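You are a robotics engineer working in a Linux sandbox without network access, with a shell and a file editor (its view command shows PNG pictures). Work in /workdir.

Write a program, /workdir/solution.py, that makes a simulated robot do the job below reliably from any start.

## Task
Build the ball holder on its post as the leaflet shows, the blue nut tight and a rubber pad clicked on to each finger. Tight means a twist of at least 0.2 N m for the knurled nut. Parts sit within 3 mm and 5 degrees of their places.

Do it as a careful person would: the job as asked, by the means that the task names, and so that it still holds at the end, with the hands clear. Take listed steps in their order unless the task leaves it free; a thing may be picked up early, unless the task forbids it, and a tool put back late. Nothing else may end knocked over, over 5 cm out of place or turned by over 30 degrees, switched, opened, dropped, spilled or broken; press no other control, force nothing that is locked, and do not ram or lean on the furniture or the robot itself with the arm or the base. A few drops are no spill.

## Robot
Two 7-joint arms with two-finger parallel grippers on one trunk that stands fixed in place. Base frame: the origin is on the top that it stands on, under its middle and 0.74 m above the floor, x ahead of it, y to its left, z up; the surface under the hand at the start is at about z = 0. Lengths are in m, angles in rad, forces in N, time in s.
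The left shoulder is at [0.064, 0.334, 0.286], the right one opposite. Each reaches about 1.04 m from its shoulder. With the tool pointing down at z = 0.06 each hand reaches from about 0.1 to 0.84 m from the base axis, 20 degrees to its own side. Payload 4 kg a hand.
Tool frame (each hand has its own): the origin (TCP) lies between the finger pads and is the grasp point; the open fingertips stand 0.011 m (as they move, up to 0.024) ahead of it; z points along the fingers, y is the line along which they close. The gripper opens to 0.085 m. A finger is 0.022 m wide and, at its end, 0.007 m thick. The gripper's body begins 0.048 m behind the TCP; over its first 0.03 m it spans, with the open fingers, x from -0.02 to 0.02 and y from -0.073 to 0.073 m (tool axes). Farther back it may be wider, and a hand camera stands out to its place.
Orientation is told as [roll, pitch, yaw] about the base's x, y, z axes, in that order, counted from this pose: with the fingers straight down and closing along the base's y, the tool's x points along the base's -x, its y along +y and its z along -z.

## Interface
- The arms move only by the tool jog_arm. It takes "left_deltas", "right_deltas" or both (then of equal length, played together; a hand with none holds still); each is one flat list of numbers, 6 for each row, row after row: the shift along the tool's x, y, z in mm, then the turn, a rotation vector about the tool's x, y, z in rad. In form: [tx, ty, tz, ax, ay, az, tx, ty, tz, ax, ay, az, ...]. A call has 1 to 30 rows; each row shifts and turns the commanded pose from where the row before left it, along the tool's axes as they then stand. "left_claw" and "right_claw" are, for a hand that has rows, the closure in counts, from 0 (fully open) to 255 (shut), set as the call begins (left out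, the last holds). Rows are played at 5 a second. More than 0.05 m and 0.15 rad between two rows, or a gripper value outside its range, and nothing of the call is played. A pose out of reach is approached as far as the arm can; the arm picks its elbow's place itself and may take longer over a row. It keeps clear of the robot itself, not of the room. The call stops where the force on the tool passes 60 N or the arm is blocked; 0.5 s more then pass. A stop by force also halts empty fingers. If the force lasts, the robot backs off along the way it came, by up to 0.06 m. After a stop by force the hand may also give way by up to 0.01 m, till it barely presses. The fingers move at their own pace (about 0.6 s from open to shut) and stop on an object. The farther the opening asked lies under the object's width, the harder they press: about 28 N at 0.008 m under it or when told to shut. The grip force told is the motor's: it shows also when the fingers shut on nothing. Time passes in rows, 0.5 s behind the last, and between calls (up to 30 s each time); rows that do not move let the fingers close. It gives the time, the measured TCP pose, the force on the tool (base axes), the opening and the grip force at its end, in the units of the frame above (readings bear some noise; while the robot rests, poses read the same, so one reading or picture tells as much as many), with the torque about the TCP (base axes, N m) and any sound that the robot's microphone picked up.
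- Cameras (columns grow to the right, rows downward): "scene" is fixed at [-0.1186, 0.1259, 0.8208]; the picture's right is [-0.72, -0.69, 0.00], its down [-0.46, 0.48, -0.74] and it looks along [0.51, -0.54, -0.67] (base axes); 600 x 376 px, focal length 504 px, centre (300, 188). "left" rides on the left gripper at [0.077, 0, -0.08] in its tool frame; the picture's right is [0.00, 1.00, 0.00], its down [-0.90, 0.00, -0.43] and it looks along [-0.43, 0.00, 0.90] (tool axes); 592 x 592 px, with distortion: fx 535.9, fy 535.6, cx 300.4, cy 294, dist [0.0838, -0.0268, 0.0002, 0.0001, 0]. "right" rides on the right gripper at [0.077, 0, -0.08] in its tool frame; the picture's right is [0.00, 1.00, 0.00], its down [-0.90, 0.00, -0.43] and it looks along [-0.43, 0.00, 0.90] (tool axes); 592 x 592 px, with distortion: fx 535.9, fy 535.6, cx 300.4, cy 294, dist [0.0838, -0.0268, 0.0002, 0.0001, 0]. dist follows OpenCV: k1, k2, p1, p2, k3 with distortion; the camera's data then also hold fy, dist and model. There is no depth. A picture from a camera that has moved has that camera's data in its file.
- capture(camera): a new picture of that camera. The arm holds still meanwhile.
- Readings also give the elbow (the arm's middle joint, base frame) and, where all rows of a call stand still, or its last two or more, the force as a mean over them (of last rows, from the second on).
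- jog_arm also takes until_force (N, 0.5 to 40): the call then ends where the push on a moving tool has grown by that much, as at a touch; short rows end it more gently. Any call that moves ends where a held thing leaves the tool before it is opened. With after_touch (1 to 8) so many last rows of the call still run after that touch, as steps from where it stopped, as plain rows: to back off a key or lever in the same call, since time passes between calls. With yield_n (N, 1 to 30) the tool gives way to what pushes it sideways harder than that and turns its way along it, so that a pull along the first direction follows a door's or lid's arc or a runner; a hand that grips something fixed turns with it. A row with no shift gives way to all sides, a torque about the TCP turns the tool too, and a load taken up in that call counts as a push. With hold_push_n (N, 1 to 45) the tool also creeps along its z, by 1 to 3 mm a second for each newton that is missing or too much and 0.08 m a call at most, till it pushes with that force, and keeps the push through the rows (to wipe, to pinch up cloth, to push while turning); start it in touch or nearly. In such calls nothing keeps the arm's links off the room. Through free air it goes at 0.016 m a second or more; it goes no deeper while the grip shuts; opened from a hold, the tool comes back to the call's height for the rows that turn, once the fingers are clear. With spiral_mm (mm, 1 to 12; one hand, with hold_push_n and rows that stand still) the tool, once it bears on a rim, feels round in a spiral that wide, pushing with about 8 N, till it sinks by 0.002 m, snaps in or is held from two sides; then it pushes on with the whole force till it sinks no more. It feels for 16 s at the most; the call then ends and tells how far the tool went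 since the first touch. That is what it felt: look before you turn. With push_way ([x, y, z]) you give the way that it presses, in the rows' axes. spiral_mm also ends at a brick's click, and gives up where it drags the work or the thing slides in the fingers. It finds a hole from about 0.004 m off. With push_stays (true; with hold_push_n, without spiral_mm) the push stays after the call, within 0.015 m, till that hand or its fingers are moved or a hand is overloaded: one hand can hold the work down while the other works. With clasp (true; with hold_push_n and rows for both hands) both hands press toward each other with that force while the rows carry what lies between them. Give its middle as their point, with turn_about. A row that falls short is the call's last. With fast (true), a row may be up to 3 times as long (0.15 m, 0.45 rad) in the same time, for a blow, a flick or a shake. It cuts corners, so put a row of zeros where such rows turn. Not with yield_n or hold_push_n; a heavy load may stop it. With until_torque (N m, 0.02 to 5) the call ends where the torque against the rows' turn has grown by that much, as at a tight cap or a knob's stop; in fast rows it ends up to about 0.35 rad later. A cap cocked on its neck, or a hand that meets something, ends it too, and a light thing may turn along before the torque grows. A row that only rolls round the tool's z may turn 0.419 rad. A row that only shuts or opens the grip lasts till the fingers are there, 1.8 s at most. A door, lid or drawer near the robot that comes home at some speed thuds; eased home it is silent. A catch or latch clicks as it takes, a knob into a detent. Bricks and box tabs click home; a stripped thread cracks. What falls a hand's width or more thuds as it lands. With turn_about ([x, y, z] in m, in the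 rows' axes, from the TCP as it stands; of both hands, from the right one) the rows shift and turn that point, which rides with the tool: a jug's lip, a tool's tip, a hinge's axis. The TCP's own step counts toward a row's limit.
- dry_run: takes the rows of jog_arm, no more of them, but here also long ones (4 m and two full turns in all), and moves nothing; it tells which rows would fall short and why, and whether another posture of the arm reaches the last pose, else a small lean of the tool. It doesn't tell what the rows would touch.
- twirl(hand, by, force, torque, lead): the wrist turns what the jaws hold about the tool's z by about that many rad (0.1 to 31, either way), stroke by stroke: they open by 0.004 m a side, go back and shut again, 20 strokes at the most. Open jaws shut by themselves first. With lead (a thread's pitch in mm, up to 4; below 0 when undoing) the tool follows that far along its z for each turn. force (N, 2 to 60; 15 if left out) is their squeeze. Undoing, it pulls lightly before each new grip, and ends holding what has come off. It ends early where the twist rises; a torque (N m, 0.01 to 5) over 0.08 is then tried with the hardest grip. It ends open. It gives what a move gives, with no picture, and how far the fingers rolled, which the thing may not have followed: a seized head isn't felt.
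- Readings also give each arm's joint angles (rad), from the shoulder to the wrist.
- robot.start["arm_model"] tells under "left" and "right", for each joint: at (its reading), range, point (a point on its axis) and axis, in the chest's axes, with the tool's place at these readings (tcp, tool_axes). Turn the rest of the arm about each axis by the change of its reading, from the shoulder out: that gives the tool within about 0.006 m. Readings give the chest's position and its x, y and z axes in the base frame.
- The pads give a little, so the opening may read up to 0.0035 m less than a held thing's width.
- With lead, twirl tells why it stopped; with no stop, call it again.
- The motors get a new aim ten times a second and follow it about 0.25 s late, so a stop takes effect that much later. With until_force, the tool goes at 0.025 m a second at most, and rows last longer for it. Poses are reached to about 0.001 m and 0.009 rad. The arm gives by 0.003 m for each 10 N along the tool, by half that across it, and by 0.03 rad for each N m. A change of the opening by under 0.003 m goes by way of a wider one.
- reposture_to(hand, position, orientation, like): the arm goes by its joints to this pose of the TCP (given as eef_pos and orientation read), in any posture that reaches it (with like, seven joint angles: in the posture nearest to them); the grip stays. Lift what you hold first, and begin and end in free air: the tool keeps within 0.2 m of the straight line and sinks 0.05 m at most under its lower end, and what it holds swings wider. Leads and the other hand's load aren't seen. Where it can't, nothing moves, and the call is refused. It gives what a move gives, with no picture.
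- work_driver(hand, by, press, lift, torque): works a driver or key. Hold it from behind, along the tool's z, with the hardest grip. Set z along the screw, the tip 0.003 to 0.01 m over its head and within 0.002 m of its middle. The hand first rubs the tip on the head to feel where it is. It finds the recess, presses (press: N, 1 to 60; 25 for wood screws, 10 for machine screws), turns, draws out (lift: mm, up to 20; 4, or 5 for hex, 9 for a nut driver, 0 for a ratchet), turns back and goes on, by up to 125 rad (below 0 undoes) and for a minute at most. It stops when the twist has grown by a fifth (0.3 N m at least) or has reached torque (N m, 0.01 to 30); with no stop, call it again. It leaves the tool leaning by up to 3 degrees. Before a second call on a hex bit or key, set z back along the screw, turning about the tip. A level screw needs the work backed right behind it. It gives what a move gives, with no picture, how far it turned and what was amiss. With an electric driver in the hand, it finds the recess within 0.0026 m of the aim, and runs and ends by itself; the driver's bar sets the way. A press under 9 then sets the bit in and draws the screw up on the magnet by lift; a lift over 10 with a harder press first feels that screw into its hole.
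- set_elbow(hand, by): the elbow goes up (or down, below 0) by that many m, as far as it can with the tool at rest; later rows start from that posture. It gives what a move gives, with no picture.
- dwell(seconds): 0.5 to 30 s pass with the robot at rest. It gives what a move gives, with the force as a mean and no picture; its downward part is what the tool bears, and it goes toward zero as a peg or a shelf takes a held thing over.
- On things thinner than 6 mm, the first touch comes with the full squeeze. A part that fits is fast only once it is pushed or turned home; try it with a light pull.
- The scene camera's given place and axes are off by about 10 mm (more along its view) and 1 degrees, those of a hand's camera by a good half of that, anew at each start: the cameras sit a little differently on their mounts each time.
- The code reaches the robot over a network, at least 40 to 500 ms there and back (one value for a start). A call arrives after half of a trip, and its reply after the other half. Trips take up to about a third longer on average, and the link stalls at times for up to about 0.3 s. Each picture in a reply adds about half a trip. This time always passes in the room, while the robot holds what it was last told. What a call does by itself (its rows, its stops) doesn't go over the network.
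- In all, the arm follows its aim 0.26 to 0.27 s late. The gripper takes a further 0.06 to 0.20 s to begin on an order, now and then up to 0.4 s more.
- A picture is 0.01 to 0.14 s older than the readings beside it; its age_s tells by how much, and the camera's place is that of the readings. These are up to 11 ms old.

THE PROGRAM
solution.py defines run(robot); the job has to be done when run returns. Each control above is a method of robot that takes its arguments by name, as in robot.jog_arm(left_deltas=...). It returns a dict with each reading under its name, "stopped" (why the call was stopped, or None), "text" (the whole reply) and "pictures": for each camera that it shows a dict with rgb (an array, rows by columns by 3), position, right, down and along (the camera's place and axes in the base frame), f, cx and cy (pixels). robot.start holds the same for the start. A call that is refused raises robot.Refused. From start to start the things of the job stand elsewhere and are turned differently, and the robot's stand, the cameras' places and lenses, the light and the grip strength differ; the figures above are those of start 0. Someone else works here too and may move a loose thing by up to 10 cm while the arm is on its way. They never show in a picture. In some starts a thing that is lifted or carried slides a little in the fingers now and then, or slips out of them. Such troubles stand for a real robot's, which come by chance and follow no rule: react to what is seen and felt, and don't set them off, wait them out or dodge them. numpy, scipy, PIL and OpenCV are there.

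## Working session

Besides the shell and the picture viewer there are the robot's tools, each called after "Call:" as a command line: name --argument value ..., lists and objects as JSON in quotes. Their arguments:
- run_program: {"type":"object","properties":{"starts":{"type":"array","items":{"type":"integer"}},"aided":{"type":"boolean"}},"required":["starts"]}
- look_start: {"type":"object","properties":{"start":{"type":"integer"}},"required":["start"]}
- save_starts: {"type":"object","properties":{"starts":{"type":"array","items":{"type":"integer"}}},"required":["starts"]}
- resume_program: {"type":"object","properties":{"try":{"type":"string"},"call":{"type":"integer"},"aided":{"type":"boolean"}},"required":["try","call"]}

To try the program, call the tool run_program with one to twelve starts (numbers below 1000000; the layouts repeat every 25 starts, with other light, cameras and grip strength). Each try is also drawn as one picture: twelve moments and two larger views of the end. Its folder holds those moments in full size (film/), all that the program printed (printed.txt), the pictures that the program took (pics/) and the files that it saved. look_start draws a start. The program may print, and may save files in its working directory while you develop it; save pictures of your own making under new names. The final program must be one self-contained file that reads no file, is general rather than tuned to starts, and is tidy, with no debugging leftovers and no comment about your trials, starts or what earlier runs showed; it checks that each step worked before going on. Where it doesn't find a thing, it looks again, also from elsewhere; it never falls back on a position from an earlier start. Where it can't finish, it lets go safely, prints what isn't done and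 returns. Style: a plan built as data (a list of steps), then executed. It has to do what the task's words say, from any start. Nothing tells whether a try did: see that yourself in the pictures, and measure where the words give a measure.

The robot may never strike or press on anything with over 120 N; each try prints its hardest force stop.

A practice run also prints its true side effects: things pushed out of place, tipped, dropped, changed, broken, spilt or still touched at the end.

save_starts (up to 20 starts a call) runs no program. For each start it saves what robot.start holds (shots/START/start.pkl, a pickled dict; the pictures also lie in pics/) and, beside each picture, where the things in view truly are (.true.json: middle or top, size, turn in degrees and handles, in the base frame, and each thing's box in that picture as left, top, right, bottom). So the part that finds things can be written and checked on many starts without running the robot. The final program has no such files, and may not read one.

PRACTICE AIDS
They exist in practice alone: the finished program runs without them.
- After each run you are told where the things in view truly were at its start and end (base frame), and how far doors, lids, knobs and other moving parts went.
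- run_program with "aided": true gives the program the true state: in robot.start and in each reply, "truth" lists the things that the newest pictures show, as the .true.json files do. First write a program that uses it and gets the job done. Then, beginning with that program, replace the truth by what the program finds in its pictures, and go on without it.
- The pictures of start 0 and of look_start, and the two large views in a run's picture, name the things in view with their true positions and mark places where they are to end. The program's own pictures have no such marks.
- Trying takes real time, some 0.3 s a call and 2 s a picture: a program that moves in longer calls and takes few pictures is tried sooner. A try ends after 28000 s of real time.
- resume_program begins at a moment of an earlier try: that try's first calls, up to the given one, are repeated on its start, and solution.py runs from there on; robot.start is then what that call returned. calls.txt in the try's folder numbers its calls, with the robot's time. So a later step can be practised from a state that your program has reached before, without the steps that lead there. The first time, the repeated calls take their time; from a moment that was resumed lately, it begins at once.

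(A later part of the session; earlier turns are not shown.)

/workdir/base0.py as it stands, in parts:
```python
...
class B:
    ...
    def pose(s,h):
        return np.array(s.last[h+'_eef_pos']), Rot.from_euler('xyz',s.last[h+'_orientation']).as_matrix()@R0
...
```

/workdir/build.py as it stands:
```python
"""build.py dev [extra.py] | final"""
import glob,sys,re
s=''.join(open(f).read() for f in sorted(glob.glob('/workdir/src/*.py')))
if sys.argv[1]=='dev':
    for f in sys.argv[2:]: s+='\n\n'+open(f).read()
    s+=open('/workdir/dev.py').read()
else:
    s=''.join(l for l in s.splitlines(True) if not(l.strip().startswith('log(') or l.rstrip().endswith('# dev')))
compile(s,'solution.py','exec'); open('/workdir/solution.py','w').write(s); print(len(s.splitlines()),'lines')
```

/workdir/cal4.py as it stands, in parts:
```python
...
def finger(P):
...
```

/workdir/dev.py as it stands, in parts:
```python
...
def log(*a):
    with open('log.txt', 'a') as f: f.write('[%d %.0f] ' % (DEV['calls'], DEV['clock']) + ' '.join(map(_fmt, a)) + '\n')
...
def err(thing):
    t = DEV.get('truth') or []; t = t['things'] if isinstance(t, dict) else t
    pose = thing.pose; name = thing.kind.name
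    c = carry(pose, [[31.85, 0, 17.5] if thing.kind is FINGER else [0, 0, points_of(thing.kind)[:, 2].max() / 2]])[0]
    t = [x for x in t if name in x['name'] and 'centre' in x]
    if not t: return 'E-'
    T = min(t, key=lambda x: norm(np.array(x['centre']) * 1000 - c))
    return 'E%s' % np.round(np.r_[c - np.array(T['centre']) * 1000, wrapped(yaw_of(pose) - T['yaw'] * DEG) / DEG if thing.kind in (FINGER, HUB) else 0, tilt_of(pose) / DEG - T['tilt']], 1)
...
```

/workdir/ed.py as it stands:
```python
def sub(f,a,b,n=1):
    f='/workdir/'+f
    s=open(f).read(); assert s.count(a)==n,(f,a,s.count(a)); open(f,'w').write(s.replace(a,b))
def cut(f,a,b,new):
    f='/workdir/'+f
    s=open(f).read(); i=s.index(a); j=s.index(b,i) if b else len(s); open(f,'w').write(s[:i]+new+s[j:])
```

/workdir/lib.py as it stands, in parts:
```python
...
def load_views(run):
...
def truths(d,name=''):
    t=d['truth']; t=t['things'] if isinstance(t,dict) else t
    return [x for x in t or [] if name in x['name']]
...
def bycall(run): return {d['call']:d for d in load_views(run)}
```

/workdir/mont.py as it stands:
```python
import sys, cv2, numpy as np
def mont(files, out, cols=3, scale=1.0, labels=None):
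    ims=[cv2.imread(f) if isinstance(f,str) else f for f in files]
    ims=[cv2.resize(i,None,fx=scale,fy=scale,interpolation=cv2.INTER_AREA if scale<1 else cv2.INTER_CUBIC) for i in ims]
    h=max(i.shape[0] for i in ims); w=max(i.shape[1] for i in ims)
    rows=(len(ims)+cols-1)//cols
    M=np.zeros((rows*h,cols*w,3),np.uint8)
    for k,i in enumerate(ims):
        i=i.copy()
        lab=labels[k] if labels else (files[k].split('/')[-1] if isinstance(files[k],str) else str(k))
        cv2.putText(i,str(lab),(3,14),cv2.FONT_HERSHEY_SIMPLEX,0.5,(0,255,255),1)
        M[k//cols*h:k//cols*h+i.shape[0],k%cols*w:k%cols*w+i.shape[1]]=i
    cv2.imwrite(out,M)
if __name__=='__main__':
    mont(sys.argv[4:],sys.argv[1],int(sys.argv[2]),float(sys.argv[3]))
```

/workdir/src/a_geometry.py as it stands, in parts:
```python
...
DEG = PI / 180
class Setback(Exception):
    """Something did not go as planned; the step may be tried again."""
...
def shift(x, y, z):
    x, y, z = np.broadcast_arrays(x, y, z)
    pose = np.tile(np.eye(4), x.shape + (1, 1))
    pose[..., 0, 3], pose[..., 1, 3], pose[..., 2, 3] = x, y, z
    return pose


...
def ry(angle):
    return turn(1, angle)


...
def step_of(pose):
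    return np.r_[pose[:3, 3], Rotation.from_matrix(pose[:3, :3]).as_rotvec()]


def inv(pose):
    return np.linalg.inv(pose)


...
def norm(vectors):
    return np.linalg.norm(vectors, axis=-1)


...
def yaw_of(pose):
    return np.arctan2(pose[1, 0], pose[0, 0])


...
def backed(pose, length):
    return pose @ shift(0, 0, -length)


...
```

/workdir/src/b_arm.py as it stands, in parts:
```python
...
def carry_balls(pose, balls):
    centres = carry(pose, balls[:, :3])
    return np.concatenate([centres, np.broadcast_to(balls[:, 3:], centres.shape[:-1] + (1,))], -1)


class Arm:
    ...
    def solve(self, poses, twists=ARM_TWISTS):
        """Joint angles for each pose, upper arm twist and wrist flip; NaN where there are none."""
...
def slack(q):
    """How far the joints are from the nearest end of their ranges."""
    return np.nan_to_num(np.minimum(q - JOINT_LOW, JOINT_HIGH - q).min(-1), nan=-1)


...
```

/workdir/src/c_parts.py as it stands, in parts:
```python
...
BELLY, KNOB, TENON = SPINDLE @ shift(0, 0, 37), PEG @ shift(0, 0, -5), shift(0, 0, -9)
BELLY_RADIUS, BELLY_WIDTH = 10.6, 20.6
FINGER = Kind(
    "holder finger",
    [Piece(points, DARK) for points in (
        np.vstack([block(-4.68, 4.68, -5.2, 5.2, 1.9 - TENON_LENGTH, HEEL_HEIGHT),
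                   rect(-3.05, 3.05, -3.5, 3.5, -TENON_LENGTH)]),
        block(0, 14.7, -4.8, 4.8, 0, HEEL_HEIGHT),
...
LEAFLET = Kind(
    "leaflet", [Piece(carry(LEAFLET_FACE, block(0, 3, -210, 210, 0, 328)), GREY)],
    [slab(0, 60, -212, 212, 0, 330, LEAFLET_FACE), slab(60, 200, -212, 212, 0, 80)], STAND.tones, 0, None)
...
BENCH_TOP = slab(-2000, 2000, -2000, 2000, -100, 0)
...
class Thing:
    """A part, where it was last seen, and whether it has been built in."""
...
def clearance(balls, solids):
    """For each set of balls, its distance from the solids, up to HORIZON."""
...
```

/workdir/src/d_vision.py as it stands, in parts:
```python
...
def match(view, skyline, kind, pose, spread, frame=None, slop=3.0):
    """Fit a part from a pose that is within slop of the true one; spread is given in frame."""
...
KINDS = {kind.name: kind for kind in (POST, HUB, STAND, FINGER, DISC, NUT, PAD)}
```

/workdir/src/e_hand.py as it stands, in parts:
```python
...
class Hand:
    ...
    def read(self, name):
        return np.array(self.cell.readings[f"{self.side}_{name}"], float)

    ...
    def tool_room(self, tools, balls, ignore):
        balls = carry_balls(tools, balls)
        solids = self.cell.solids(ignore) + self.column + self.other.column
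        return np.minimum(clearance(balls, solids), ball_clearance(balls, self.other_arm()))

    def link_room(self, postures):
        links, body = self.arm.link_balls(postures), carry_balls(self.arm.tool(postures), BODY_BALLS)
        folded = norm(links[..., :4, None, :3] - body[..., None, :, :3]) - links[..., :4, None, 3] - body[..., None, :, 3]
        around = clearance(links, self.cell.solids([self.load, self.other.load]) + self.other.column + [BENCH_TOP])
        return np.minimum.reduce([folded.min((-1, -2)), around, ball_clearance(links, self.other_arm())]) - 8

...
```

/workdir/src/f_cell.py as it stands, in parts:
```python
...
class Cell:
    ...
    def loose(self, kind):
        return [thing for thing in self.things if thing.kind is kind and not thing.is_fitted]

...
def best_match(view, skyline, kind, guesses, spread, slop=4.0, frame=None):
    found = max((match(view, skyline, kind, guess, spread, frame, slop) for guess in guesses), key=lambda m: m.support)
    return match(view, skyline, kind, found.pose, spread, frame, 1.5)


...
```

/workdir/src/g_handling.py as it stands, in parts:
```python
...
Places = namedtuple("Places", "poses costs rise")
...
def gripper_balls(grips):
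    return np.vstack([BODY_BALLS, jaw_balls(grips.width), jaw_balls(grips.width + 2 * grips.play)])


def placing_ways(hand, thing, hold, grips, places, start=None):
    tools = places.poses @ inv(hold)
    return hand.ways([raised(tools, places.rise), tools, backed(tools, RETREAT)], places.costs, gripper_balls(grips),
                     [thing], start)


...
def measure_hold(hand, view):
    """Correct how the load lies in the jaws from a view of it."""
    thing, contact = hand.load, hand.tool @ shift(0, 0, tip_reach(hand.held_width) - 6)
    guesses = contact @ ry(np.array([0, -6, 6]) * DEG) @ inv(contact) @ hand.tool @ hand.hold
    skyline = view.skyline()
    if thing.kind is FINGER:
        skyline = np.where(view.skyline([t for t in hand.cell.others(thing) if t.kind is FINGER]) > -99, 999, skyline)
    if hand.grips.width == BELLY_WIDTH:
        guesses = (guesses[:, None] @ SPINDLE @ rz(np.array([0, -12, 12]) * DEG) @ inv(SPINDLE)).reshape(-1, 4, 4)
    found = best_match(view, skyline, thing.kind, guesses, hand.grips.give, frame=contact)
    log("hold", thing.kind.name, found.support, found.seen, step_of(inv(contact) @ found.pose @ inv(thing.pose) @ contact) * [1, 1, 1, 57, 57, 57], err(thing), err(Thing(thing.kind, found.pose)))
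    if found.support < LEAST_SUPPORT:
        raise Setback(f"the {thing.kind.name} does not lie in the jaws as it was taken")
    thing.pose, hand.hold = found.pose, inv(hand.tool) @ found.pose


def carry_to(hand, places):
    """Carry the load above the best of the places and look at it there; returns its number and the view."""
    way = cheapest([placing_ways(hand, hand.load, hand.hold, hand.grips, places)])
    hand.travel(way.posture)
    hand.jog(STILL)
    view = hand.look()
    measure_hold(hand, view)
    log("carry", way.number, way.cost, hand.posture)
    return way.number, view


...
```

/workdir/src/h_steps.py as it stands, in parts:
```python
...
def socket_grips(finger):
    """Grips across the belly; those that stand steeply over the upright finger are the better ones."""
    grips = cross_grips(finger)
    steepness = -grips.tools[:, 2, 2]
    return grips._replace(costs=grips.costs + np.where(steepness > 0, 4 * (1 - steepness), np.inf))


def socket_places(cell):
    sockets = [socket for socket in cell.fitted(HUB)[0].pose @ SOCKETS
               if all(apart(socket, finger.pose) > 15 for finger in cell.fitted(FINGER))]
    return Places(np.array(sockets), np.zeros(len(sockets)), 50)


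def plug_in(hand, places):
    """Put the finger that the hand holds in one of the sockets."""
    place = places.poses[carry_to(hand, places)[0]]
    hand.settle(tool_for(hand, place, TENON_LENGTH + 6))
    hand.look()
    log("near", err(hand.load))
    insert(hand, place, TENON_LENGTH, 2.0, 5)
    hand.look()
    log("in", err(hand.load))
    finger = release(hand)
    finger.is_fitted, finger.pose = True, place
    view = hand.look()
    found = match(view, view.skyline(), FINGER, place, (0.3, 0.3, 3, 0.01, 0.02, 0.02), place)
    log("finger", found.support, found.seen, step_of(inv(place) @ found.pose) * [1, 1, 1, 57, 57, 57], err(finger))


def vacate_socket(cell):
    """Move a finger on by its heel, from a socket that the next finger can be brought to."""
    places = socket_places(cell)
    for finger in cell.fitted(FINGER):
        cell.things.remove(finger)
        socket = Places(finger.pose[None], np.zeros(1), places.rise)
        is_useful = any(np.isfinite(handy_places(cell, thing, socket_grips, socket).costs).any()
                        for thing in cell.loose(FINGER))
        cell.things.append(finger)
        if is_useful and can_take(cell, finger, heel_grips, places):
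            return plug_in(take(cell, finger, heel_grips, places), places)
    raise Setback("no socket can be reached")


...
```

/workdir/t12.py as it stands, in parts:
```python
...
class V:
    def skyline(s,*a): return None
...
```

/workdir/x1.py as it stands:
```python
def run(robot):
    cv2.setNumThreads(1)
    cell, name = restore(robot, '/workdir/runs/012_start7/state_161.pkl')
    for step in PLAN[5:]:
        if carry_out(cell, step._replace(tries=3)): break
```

View /workdir/view/a.png

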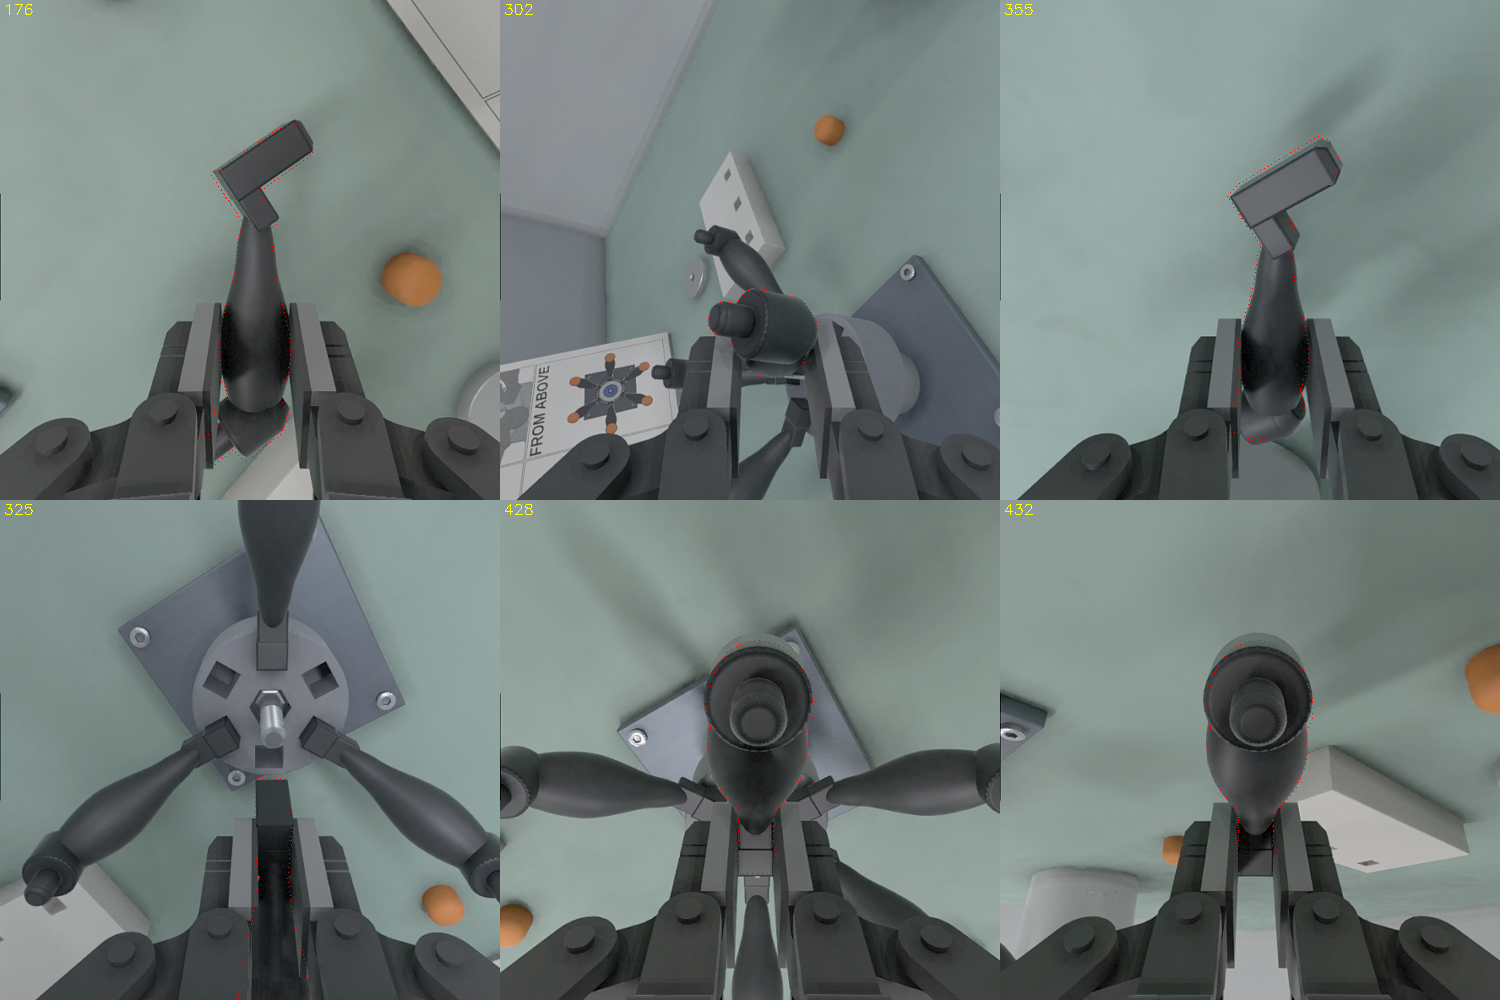

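```bash
cd /workdir; ls runs/016_start7/*.pkl; cat >> lib.py <<'E'
def load_state(path):
    g=globals(); src=open('/workdir/dev.py').read()
    exec('DEV={}\ndef restore'+src.split('def restore')[1].split('class Proxy')[0],g)
    return g['restore'](type('R',(),dict(start={},Refused=Exception))(),path)[0]
def set_things(cell,d): cell.things=[Thing(KINDS.get(k,LEAFLET),p,f) for k,p,f in d['things']]
E
cat > t13.py <<'E'
from lib import *
D=bycall('016_start7'); cell=load_state('runs/016_start7/state_315.pkl'); cell.active=cell.hands[0]
for c in (367,371):
    set_things(cell,D[c]); t=min(cell.loose(FINGER),key=lambda t:norm(t.middle-[182,132,10])); pl=socket_places(cell); g=socket_grips(t); h=cell.hands[1]
    print(c,t.pose[2,:3],[round(yaw_of(p)/DEG) for p in pl.poses])
    T=t.pose@g.tools; b=gripper_balls(g)
    for n in np.flatnonzero(np.isfinite(g.costs)):
        w=next(placing_ways(h,t,inv(g.tools[n]),g,pl),None)
        if w:
            ch=np.array([backed(T[n],80),T[n]]); q=h.arm.solve(ch); k=slack(q).min(0).argmax()
            print(n,'%.2f'%g.costs[n],'place %.1f'%w.cost,'slack %.2f'%slack(q).min(0).max(),h.tool_room(ch,b,[t]),clearance(carry_balls(ch,b[b[:,3]>0]),[BENCH_TOP]),h.link_room(q[:,k]))
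E
python3 t13.py
```

```text
runs/016_start7/state_194.pkl
runs/016_start7/state_230.pkl
runs/016_start7/state_266.pkl
runs/016_start7/state_315.pkl
runs/016_start7/state_415.pkl
runs/016_start7/views.pkl
367 [ 0.12  0.99 -0.01] [90, -30]
34 4.23 place 5.3 slack 0.50 [40. 40.] [40.   0.8] [32. 32.]
35 5.49 place 1.7 slack 0.50 [40. 40.] [40.   0.8] [32. 32.]
40 4.31 place 5.7 slack 0.57 [40. 40.] [40.    0.18] [32. 32.]
41 5.57 place 2.1 slack 0.64 [40.   12.81] [40.    0.18] [32. 32.]
371 [ 0.2   0.96 -0.19] [90, -30]
```

```bash
cd /workdir; python3 - <<'E'
from ed import *
f='src/g_handling.py'
cut(f,'    found = best_match(view, skyline, thing.kind, guesses, hand.grips.give','def carry_to','''    found = best_match(view, skyline, thing.kind, guesses, hand.grips.give, frame=contact)
    kept = match(view, skyline, thing.kind, thing.pose, np.array(hand.grips.give) / 8, contact, 0.5)
    log("hold", thing.kind.name, kept.support, found.support, found.seen, step_of(inv(contact) @ found.pose @ inv(thing.pose) @ contact) * [1, 1, 1, 57, 57, 57], err(thing), err(Thing(thing.kind, found.pose)))
    if max(found.support, kept.support) < 0.35:
        raise Setback(f"the {thing.kind.name} does not lie in the jaws as it was taken")
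    if found.support > min(kept.support + 0.2, 0.75):
        thing.pose, hand.hold = found.pose, inv(hand.tool) @ found.pose


''')
f='src/h_steps.py'
sub(f,'''    finger.is_fitted, finger.pose = True, place
''','''    finger.is_fitted, finger.pose = True, place @ SAG
''')
sub(f,'''    found = match(view, view.skyline(), FINGER, place, (0.3''','''    found = match(view, view.skyline(), FINGER, finger.pose, (0.3''')
sub(f,'socket = Places(finger.pose[None],','socket = Places((finger.pose @ inv(SAG))[None],')
sub('src/c_parts.py','BELLY_RADIUS, BELLY_WIDTH = 10.6, 20.6\n','BELLY_RADIUS, BELLY_WIDTH = 10.6, 20.6\n# Until the disc clamps it, a finger leans outward in its socket.\nSAG = shift(0.2, 0, 0.4) @ ry(1.8 * DEG)\n')
E
sed -i "s#012_start7/state_161#016_start7/state_415#" x1.py; python3 build.py dev x1.py; grep -n "^41[2-5] " runs/016_start7/calls.txt; grep "^\[41[345] " runs/016_start7/trace.txt | cut -c1-60
```

```text
1651 lines
412:412 716.5 s capture
413:413 717.5 s jog_arm
414:414 720.0 s jog_arm
415:415 720.0 s capture
[413 717.5] jog_arm {'left_deltas': [0.0, 0.0, 0.0, 0.0, 0.0
[414 720.0] jog_arm {'left_deltas': [-0.0, -0.0, -40.0, 0.0,
[415 720.0] capture {'camera': 'left'}
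```

Call:
resume_program --try "016_start7" --call 415 --aided true

```text
start 7: the program ran to its end; ended at 1351 s after 272 calls; force stops 0; side effects: holder pad3 is still touched; holder pad5 is still touched; picture: runs/017_start7/film.png
truly, at the start (base frame, m): holder hub middle [0.427, -0.026, 0.013], turned 42.0 degrees; holder finger middle [0.248, 0.119, 0.009], turned 60.0 degrees; holder finger middle [0.131, 0.088, 0.01], turned -106.0 degrees; holder finger middle [0.041, 0.207, 0.01], turned 17.0 degrees; holder finger middle [0.412, -0.204, 0.009], turned -104.0 degrees; holder finger middle [0.172, -0.161, 0.009], turned -35.0 degrees; clamp disc middle [0.437, -0.362, 0.004], turned 151.0 degrees; knurled nut middle [0.075, -0.171, 0.008], turned 172.0 degrees; rubber pad middle [0.283, -0.047, 0.009], turned 22.0 degrees; rubber pad middle [0.346, 0.215, 0.009], turned -160.0 degrees; rubber pad middle [0.146, -0.075, 0.009], turned -74.0 degrees; rubber pad middle [0.057, -0.218, 0.009], turned 19.0 degrees; rubber pad middle [0.326, -0.209, 0.009], turned -177.0 degrees; leaflet middle [0.604, -0.133, 0.133], turned -89.0 degrees; parts bin middle [0.59, 0.195, 0.063], turned -88.0 degrees; finger stand middle [0.324, 0.084, 0.011], turned -91.0 degrees
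truly, at the end (base frame, m): holder hub middle [0.265, -0.13, 0.047], turned 29.0 degrees; holder finger middle [0.22, -0.103, 0.078], turned 148.0 degrees; holder finger middle [0.327, -0.178, 0.012], turned 35.0 degrees; holder finger middle [0.31, -0.105, 0.078], turned 29.0 degrees; holder finger middle [0.293, -0.225, 0.01], turned -16.0 degrees; holder finger middle [0.219, -0.155, 0.079], turned -151.0 degrees; holder finger middle [0.266, -0.078, 0.078], turned 89.0 degrees; clamp disc middle [0.265, -0.13, 0.072], turned -154.0 degrees; knurled nut middle [0.265, -0.13, 0.083], turned 80.0 degrees; rubber pad middle [0.335, -0.091, 0.114], turned 44.0 degrees; rubber pad middle [0.196, -0.088, 0.115], turned -145.0 degrees; rubber pad middle [0.266, -0.05, 0.116], turned -43.0 degrees; rubber pad middle [0.232, -0.339, 0.028], turned -59.0 degrees; rubber pad middle [0.237, -0.321, 0.01], turned -37.0 degrees; finger stand middle [0.34, -0.345, 0.011], turned -90.0 degrees; air coupling middle [0.32, 0.37, 0.024], turned -90.0 degrees
t 1351.2 cpu 43 calls 687
```

```bash
cd /workdir; cat runs/017_start7/log.txt | cut -c1-200
```

```text
[423 730] grasp holder finger 0.00 [0.3 0.1 0.1]
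[424 731] SETBACK put the six fingers in the hub Setback('the jaws did not close on the holder finger')
[432 748] grasp holder finger 10.80 [ 0.6 -0.4  0.1]
[435 750] hold holder finger 0.37 0.44 0.57 [-0.3  -0.07 -0.21 -0.06 -0.06 -0.2 ] E[-0.5 -0.2 -0.7 -0.9 -0.6] E[-0.8 -0.2 -0.5 -0.7 -0.6]
[439 756] hold holder finger 0.33 0.38 0.53 [-1.6  -0.03 -0.4   0.13  5.92 -0.08] E[ 0.1 -0.5 -1.5 -0.3 -1.9] E[ 0.1 -3.3  1.4 -0.2  3.8]
[439 756] carry 0 3.08 [ 1.14  0.58  0.03  1.66 -0.02  0.91 -2.68]
[443 759] near E[ 0.4 -0.5 -1.  -0.3 -0.4]
[447 766] probe [0. 0. 0.] False -3.84 [-0.3 -0.4 -0.4]
[448 770] seat True -0.94 [ 1.1 -0.2 -0.7] [0.   0.03 0.  ]
[449 770] in E[ 0.1 -1.1 -1.5  0.2 -1.9]
[452 774] finger 0.64 1.00 [ 0.08  0.7   0.53 -0.26  1.75  0.84] E[ 1.1 -0.  -1.1 -0.  -0.2]
[456 780] take holder finger left [ 53.1  203.28  10.6 ] 226.02 [-0.63  0.2   0.06 -0.   -0.   -0.  ] 9.26 38 E[-0.7  0.  -0.1 -0.1  0.5]
[460 786] grasp holder finger 20.40 [-0.2 -0.3 -0.4]
[463 789] hold holder finger 0.95 0.96 0.82 [ 0.38 -0.24 -0.82 -0.33 -1.02 -0.92] E[-0.4  0.5  0.1 -1.  -0.4] E[-0.2  0.1  0.8 -0.5 -0.2]
[467 798] hold holder finger 0.97 0.97 0.71 [ 0.28 -0.02 -0.21 -0.56 -0.52 -0.68] E[-0.5  1.  -0.4  1.9  0. ] E[-0.6  1.2 -0.5  2.7  0.5]
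[467 798] carry 0 2.40 [ 0.32  0.97 -0.02  2.1  -1.59  1.32 -1.03]
[469 800] near E[-0.3  1.3 -0.4  3.3 -1. ]
[471 804] probe [0. 0. 0.] True -3.12 [-0.9 -0.8 -0.1]
[472 808] seat False 0.26 [-0.3 -1.3  3. ] [-0.15  0.19  0.02]
[473 808] in E[-0.8  1.3 -0.4  1.8 -1.6]
[476 812] finger 0.82 1.00 [ 0.14  0.41  1.27 -0.49  2.02  1.19] E[ 0.1  0.4 -1.1  1.  -0.2]
[476 812] == snapshot finger
[476 812] == snapshot put the six fingers in the hub
[481 831] take clamp disc right [ 436.46 -361.53    3.5 ] 211.41 [ 0.11 -0.38  0.    0.    0.   -0.1 ] 4.58 3 E[-0.5  0.5  0.   0.   0. ]
[486 840] grasp clamp disc 45.00 [-0.5  0.2 -0.3]
[489 842] hold clamp disc 0.50 0.66 0.82 [ 0.8   0.34 -0.45  0.09 -0.95  0.44] E[ 0.4  0.6 -0.1  0.   0.2] E[-0.4  0.5  0.3  0.   0.9]
[493 846] hold clamp disc 0.67 0.85 0.81 [ 1.07  0.31 -0.89  0.21 -0.66  1.44] E[ 0.1  1.  -0.4  0.   0. ] E[-0.2 -0.   0.4  0.   0.7]
[493 846] carry 1 3.15 [ 0.46  0.21 -0.36  2.22  0.11  0.72 -2.47]
[497 854] probe [0. 0. 0.] True -1.33 [-0.9  0.2 -0.3]
[501 860] probe [1. 0. 0.] False -4.14 [-0.9 -0.6 -0.6]
[502 865] seat True 1.61 [-0.4 -0.4  2.5] [ 0.01 -0.01 -0.01]
[505 869] disc E[ 0.1 -0.1 -1.2  0.   0. ]
[505 869] == snapshot put the disc on the fingers' heels
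[511 881] take knurled nut left [  74.98 -170.82    6.  ] 208.06 [0.02 0.16 0.   0.   0.   0.01] 2.71 18 E[-0.   0.2 -0.5  0.   0. ]
[516 889] grasp knurled nut 28.10 [0.3 0.1 0.2]
[519 891] hold knurled nut 0.67 0.90 0.79 [ 0.36 -0.16 -0.78 -0.08 -1.77 -0.3 ] E[-0.4  0.8 -0.4  0.   0.2] E[-0.6  1.1  0.3  0.   1.9]
[523 896] hold knurled nut 0.97 0.97 0.80 [ 0.09  0.02 -0.1  -0.02  0.11 -0.13] E[-0.5  0.6  0.6  0.  -1.8] E[-0.5  0.7  0.7  0.  -1.8]
[523 896] carry 1 0.82 [ 0.94  0.65 -0.33  1.49  0.21  1.07  2.61]
[527 900] nut near E[-1.1  0.   0.9  0.  -1.7]
[527 900] == snapshot nut near
[528 904] nut on True -2.53
[530 963] twirl None [ 264.92 -129.66   85.27] E[-0.   0.3  3.8  0.   0.5]
[532 1036] twirl None [ 264.86 -129.85   83.26] E[-0.1  0.2  5.8  0.   0.2]
[534 1110] twirl the twist at the wrist rose to the torque asked for [ 265.04 -129.4    82.26] E[0.2 0.2 6.7 0.  3.5]
[535 1113] == snapshot screw the nut on
[539 1121] take rubber pad left [246.16  47.8    6.87] 207.09 [ 1.59 -1.02 -0.01 -0.   -0.   -0.01] 2.83 8 E[ 1.1 -1.2  1.5  0.   0.3]
[544 1130] grasp rubber pad 20.80 [-1.1 -0.8 -0.3]
[547 1132] hold rubber pad 0.80 0.92 0.69 [ 1.15 -0.15  0.05  0.04  5.29 -0.29] E[ 0.   0.1  2.7  0.  -0.5] E[ 0.9 -0.6  2.7  0.   4.6]
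[551 1136] hold rubber pad 0.93 0.94 0.69 [ 0.04  0.01 -0.17  0.01  4.18 -0.26] E[ 2.1 -0.6  2.1  0.  -3.2] E[ 2.1 -0.7  2.4  0.   0.4]
[551 1136] carry 70 2.03 [ 1.04  0.47  0.02  1.73 -0.08  0.99 -0.45]
[551 1136] peg 0.81 1.00 [-0.43 -0.38  0.28 -0.17 -2.06 -1.8 ] E[ 0.5 -0.1  0.3 -0.8  0.3]
[551 1136] == snapshot pad near
[555 1142] probe [0. 0. 0.] True -0.16 [ 1.1 -0.9  1.2]
[559 1149] probe [1. 0. 0.] False -5.16 [ 0.3 -1.8  0.5]
[560 1151] seat False 1.39 [-1.1  1.7  8.3] [ 0.01 -0.02 -0.02]
[563 1155] pad E[ 1.3 -1.1 -0.3  0.   0. ]
[567 1162] take rubber pad left [ 447.83 -110.95    6.53] 206.70 [ 0.27 -2.04  0.   -0.    0.    0.03] 2.12 7 E[0.8 0.1 1.2 0.  0.1]
[572 1171] grasp rubber pad 20.80 [-0.8  0.4  0.1]
[575 1173] hold rubber pad 0.80 0.95 0.68 [ 0.84 -0.09 -0.81 -0.01  5.22  0.15] E[ 1.1 -0.8  1.8  0.  -0.6] E[ 1.9 -1.1  2.6  0.   4.5]
[579 1177] hold rubber pad 0.94 0.93 0.69 [ 0.14 -0.03 -0.2  -0.01 -0.28  0.11] E[ 1.5 -1.5  1.7  0.  -4.4] E[ 1.7 -1.6  1.9  0.  -4.3]
[579 1177] carry 0 1.79 [ 0.96  0.65  0.01  1.42 -0.05  1.17 -0.15]
[579 1177] peg 0.78 1.00 [-0.63 -0.07  0.62 -0.32 -1.79 -1.8 ] E[-0.4  0.   0.5 -0.8  0.3]
[579 1177] == snapshot pad near
[583 1183] probe [0. 0. 0.] True 0.50 [ 1.5 -1.1  0.3]
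[587 1189] probe [1. 0. 0.] False -4.81 [ 0.7 -0.5 -0.5]
[588 1191] seat False 1.24 [ 0.4 -0.6  5.5] [-0.04  0.01 -0.02]
[591 1195] pad E[ 0.3 -0.6  0.8  0.   0. ]
[595 1203] take rubber pad left [ 215.14 -316.7     5.  ] 207.16 [ 0.18 -0.57  0.    0.    0.    0.02] 3.05 7 E[ 0.1 -0.7 -0.4  0.   0. ]
[600 1211] grasp rubber pad 21.00 [-0.3  0.8  0.3]
[603 1214] hold rubber pad 0.46 0.91 0.70 [ 1.19 -0.11 -2.09  0.01  2.03 -0.4 ] E[-0.4  0.4 -1.   0.  -0.8] E[ 0.1 -0.7  1.1  0.   1. ]
[607 1218] hold rubber pad 0.88 0.90 0.69 [ 0.73 -0.07 -1.07 -0.02 -2.72 -0.55] E[ 0.5 -1.6  1.   0.  -1.8] E[ 0.8 -2.4  2.   0.   0.6]
[607 1218] carry 3 2.09 [ 1.21  0.77  0.01  1.16 -0.    1.24  0.11]
[607 1218] peg 0.17 0.56 [ 0.45  0.06 -0.19 -0.07  1.73  1.3 ] E[ 46.9 -28.4  -2.7  62.3   1.7]
[607 1218] == snapshot pad near
[611 1225] probe [0. 0. 0.] False -4.48 [-1.2  0.4 -0.6]
[612 1227] seat False -1.33 [ 0.1 -0.3  0.2] [ 0.01 -0.02  0.03]
[615 1231] pad E[ -68.4 -121.4   -2.3    0.     0. ]
[619 1246] take rubber pad right [ 446.46 -271.98    6.37] 213.74 [-0.6  -0.19  0.    0.   -0.    0.05] 3.20 1 E[-0.6 -1.   1.   0.   0.3]
[624 1253] grasp rubber pad 20.40 [-1.  -0.5 -0.4]
[627 1255] hold rubber pad 0.57 0.93 0.65 [-0.31  0.19 -1.15 -0.02  5.24  0.02] E[-0.6 -0.7  1.5  0.   0.2] E[-0.6 -0.3  2.7  0.   5.3]
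[630 1258] hold rubber pad 0.94 0.93 0.64 [ 0.39 -0.03 -0.59  0.03  3.05 -0.29] E[-0.3 -0.7  1.8  0.  -4.7] E[-0.3 -1.   2.3  0.  -1.7]
[630 1258] carry 27 2.18 [ 0.45  0.19  0.    2.18 -0.1   0.72 -2.2 ]
[630 1258] peg 0.13 1.00 [ 0.51  0.09 -0.22  0.19  0.27 -5.48] E[ -0.7 -55.1  -0.9 -64.5   0.3]
[630 1258] == snapshot pad near
[634 1266] probe [0. 0. 0.] False -3.74 [-0.4  0.7 -0.2]
[635 1268] seat False -2.79 [-0.4  0.4 -0.9] [ 0.   -0.01  0.01]
[638 1271] pad E[ -2.7 -84.7  -0.8   0.    0. ]
[641 1278] take rubber pad right [346.03 214.49   5.  ] 213.68 [ 0.52 -0.32 -0.    0.    0.    0.04] 4.90 7 E[ 0.  -0.5 -0.4  0.   0. ]
[646 1288] grasp rubber pad 20.60 [-0.5 -0.1  0.2]
[649 1290] hold rubber pad 0.29 0.88 0.68 [-0.17  0.22 -2.05 -0.04  0.66 -0.04] E[ 0.4 -1.5 -0.9  0.   0.2] E[ 0.1 -1.5  1.2  0.   0.8]
[652 1295] hold rubber pad 0.87 0.87 0.68 [ 0.55 -0.03 -0.73  0.03  4.45 -0.33] E[ 0.4 -1.1  1.6  0.  -0.8] E[ 0.6 -1.3  2.3  0.   3.5]
[652 1295] carry 8 3.55 [ 0.98  0.14 -0.06  2.24 -0.01  0.75 -1.83]
[652 1295] peg 0.81 1.00 [ 0.15 -0.32  0.77  0.06 -0.74 -1.02] E[ 0.3 -0.2  0.7 -0.1  0.7]
[652 1295] == snapshot pad near
[656 1301] probe [0. 0. 0.] True -2.48 [ 0.  -0.9  0.2]
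[657 1304] seat False -0.13 [0.3 0.4 4.5] [ 0.02 -0.01  0.01]
[660 1308] pad E[ 0.5 -0.8  0.3  0.  -1. ]
[664 1318] take rubber pad right [  57.01 -218.24    5.  ] 209.31 [-0.11  0.2   0.    0.    0.   -0.11] 11.06 41 E[ 0.  -0.2 -0.4  0.   0. ]
[669 1329] grasp rubber pad 20.90 [0.4 0.4 0. ]
[672 1331] hold rubber pad 0.33 0.81 0.70 [-1.2   0.07 -0.96  0.02 -1.07  0.72] E[-0.3  0.2 -1.   0.  -0.8] E[-0.4 -0.4  0.3  0.   0.2]
[676 1337] hold rubber pad 0.80 0.88 0.67 [ 0.93  0.05 -1.1   0.05  1.85 -0.42] E[-0.  -0.2  0.9  0.  -1.9] E[ 1.3 -0.5  1.5  0.  -0.1]
[676 1337] carry 14 6.60 [-0.16  0.58 -0.01  2.25 -0.06  0.81 -0.04]
[677 1339] SETBACK click a pad on to each finger Setback("the hand met something: stopped in row 2 (right hand): the force on the tool changed by as much as was asked; the commanded pose now lies on t
[681 1343] hold rubber pad 0.90 0.89 0.65 [ 0.64  0.07 -0.9   0.1   1.38 -0.71] E[ 1.1 -1.   0.7  0.  -1.4] E[ 2.1 -1.2  1.3  0.   0.1]
[681 1343] carry 6 -1.85 [-0.16  0.6  -0.01  2.24 -0.07  0.83 -0.04]
[682 1345] SETBACK click a pad on to each finger Setback("the hand met something: stopped in row 2 (right hand): the force on the tool changed by as much as was asked; the commanded pose now lies on t
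[686 1349] hold rubber pad 0.89 0.89 0.62 [ 0.47  0.05 -0.49  0.07  0.88 -0.49] E[ 1.9 -1.2  0.8  0.  -0.6] E[ 2.5 -1.3  1.1  0.   0.3]
[686 1349] carry 134 -0.39 [-0.16  0.6  -0.    2.23 -0.07  0.85 -0.05]
[687 1351] SETBACK click a pad on to each finger Setback("the hand met something: stopped in row 2 (right hand): the force on the tool changed by as much as was asked; the commanded pose now lies on t
```

View /workdir/runs/017_start7/film.png

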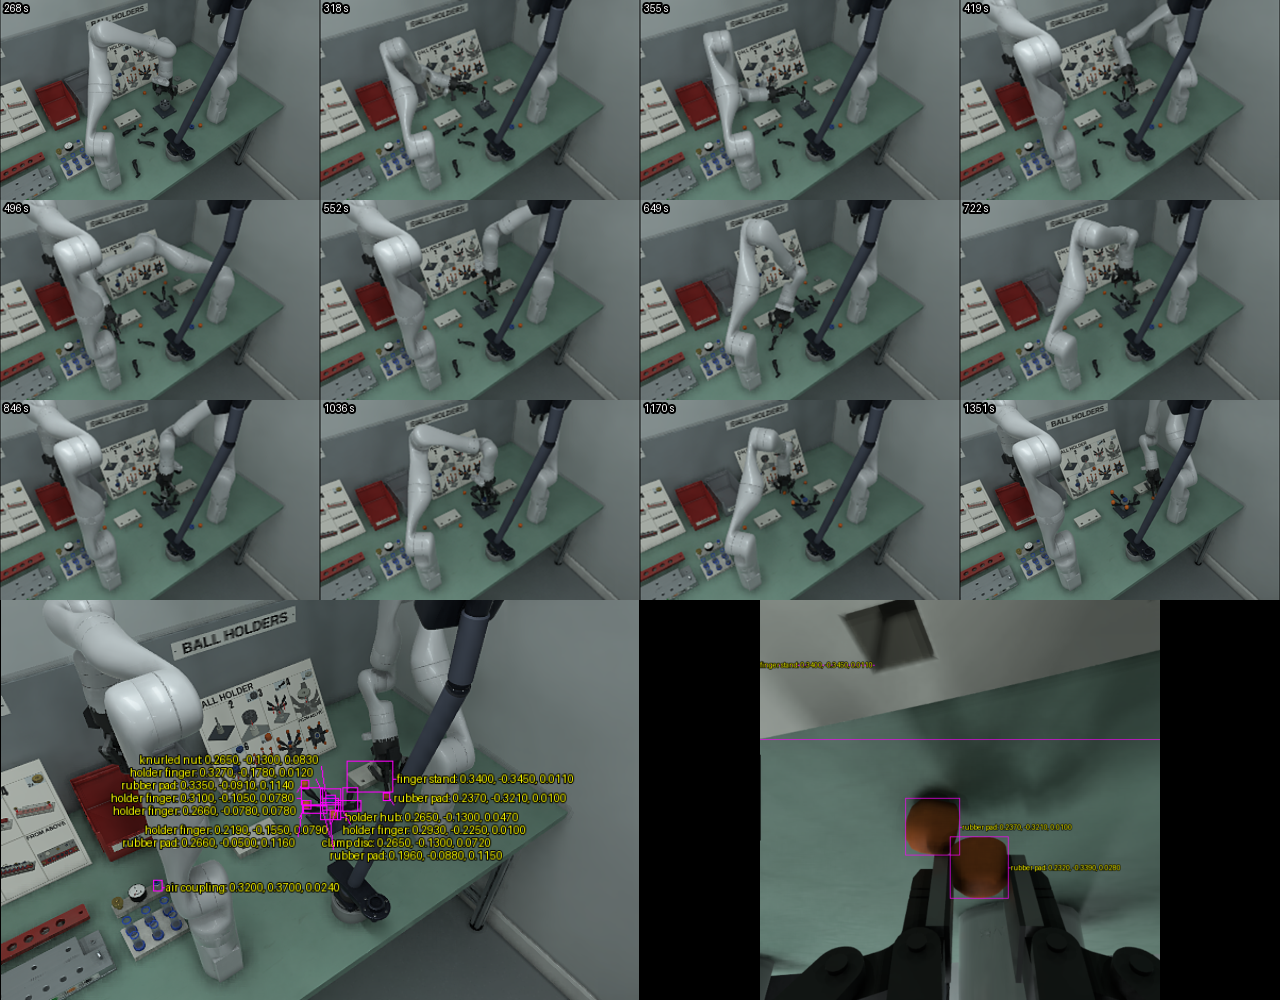

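```bash
cd /workdir; python3 - <<'E'
from lib import *
for run in ('016_start7','017_start7'):
  last=None
  for d in load_views(run):
    s=sorted((tuple(np.round(np.array(t['centre'])*1000).astype(int).tolist()),t['tilt']) for t in truths(d,'holder finger'))
    if run[:3]=='017' and d['call']<480 or d['call'] in (343,415): print(run[:3],d['call'],s)
E
grep -n "^\[\(52[89]\|53[0-5]\|559\|560\|588\|657\|677\) " runs/017_start7/trace.txt | sed 's/\(left\|right\) joints allow[^|]*//' | cut -c1-600
```

```text
016 343 [((41, 207, 10), 101), ((131, 88, 10), 101), ((219, -104, 78), 2), ((220, -157, 78), 2), ((266, -183, 78), 2), ((311, -103, 78), 2)]
016 415 [((41, 207, 10), 101), ((219, -104, 78), 2), ((220, -157, 78), 2), ((266, -183, 78), 2), ((311, -156, 78), 2), ((311, -103, 78), 2)]
017 435 [((41, 207, 10), 101), ((218, -104, 77), 3), ((219, -157, 77), 3), ((293, -224, 10), 105), ((312, -104, 120), 1), ((327, -178, 12), 90)]
017 439 [((41, 207, 10), 101), ((218, -104, 77), 3), ((219, -157, 77), 3), ((265, -77, 129), 2), ((293, -224, 10), 105), ((327, -178, 12), 90)]
017 443 [((41, 207, 10), 101), ((218, -104, 77), 3), ((219, -157, 77), 3), ((265, -77, 103), 1), ((293, -224, 10), 105), ((327, -178, 12), 90)]
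017 449 [((41, 207, 10), 101), ((219, -156, 78), 2), ((220, -103, 77), 2), ((265, -77, 78), 2), ((293, -224, 10), 105), ((327, -178, 12), 90)]
017 452 [((41, 207, 10), 101), ((218, -104, 77), 3), ((219, -156, 77), 3), ((264, -77, 78), 2), ((293, -224, 10), 105), ((327, -178, 12), 90)]
017 456 [((41, 207, 10), 101), ((218, -104, 77), 3), ((219, -156, 77), 3), ((264, -77, 78), 2), ((293, -224, 10), 105), ((327, -178, 12), 90)]
017 463 [((64, 200, 44), 102), ((218, -104, 77), 3), ((219, -156, 77), 3), ((264, -77, 78), 2), ((293, -224, 10), 105), ((327, -178, 12), 90)]
017 467 [((218, -104, 77), 3), ((219, -156, 77), 3), ((264, -77, 78), 2), ((293, -224, 10), 105), ((311, -105, 128), 0), ((327, -178, 12), 90)]
017 469 [((218, -104, 77), 3), ((219, -156, 77), 3), ((264, -77, 78), 2), ((293, -224, 10), 105), ((311, -105, 103), 1), ((327, -178, 12), 90)]
017 473 [((219, -155, 78), 1), ((220, -103, 78), 2), ((266, -77, 77), 2), ((293, -224, 10), 105), ((311, -104, 78), 2), ((327, -178, 12), 90)]
017 476 [((219, -155, 78), 2), ((219, -103, 77), 2), ((266, -77, 77), 2), ((293, -224, 10), 105), ((311, -104, 78), 2), ((327, -178, 12), 90)]
113:[528 903.8] jog_arm {'left_deltas': [-0.43, -0.04, 13.99, 0.0, 0.0, -0.0, 24], 'until_force': 3} -> [ 265.6 -130.6  113.6] w28.1 F[-0.5, 0.5, 0.3] M[0.02, 0.0, 0.01] | stopped in row 15 (left hand): the force on the tool changed by as much as was asked; the commanded pose now lies on the row's line, as far along as the tool got
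114:[529 963.4] twirl {'by': 20, 'torque': 0.35, 'lead': 1.25} -> [ 265.4 -130.6  111.4] w42.3 F[-0.01, 0.1, 0.09] M[0.03, 0.01, 0.01] fingers rolled: 13.265 | strokes: 5
115:[530 963.4] capture {'camera': 'left'}
116:[531 1035.9] twirl {'by': 20, 'torque': 0.35, 'lead': 1.25} -> [ 265.1 -130.7  109.4] w41.1 F[0.05, 0.07, -0.09] M[-0.01, -0.03, -0.01] fingers rolled: 15.708 | strokes: 6
117:[532 1035.9] capture {'camera': 'left'}
118:[533 1110.5] twirl {'by': 20, 'torque': 0.35, 'lead': 1.25} -> [ 265.2 -130.   108.4] w40.6 F[0.25, 0.14, -0.15] M[-0.01, -0.01, 0.02] fingers rolled: 10.978 | strokes: 7 | stopped: the twist at the wrist rose to the torque asked for
119:[534 1110.5] capture {'camera': 'left'}
120:[535 1113.1] jog_arm {'left_deltas': [0.0, -0.0, -40.0, 0.0, 0.0, 0.0, 3], 'until_force': 5.0} -> [ 265.6 -130.4  148.7] w40.6 F[0.2, 0.6, 0.2] M[0.0, 0.02, -0.02] 
144:[559 1148.9] jog_arm {'left_deltas': [1.07, -0.0, 6.41, -0.0, 0.0, -0.0, 14], 'until_force': 2.5} -> [269.8 -51.1 136.1] w20.8 F[0.3, -1.8, 0.5] M[-0.06, -0.02, -0.02] 
145:[560 1150.7] jog_arm {'left_deltas': [0.97, -0.0, 5.81, -0.0, 0.0, -0.0, 6], 'until_force': 25} -> [270.3 -51.  133.6] w20.8 F[-1.1, 1.7, 8.3] M[0.01, -0.02, -0.02] 
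173:[588 1191.0] jog_arm {'left_deltas': [0.52, -0.0, 6.22, -0.0, 0.0, -0.0, 7], 'until_force': 25} -> [336.8 -92.4 132.8] w20.8 F[0.4, -0.6, 5.5] M[-0.04, 0.01, -0.02] | heard: snap
242:[657 1303.5] jog_arm {'right_deltas': [0.76, 0.06, 8.53, -0.0, -0.0, -0.0, 9], 'until_force': 25} -> [197.  -89.4 130.1] w20.6 F[0.3, 0.4, 4.5] M[0.02, -0.01, 0.01] 
262:[677 1339.2] jog_arm {'right_deltas': [17.04, 0.03, 31.71, 0.0, -0.03, 0.01, 3], 'until_force': 5.0} -> [ 237.4 -339.9   47.2] w20.9 F[0.4, -0.1, 0.6] M[-0.01, -0.02, 0.0] | stopped in row 2 (right hand): the force on the tool changed by as much as was asked; the commanded pose now lies on the row's line, as far along as the tool got
```

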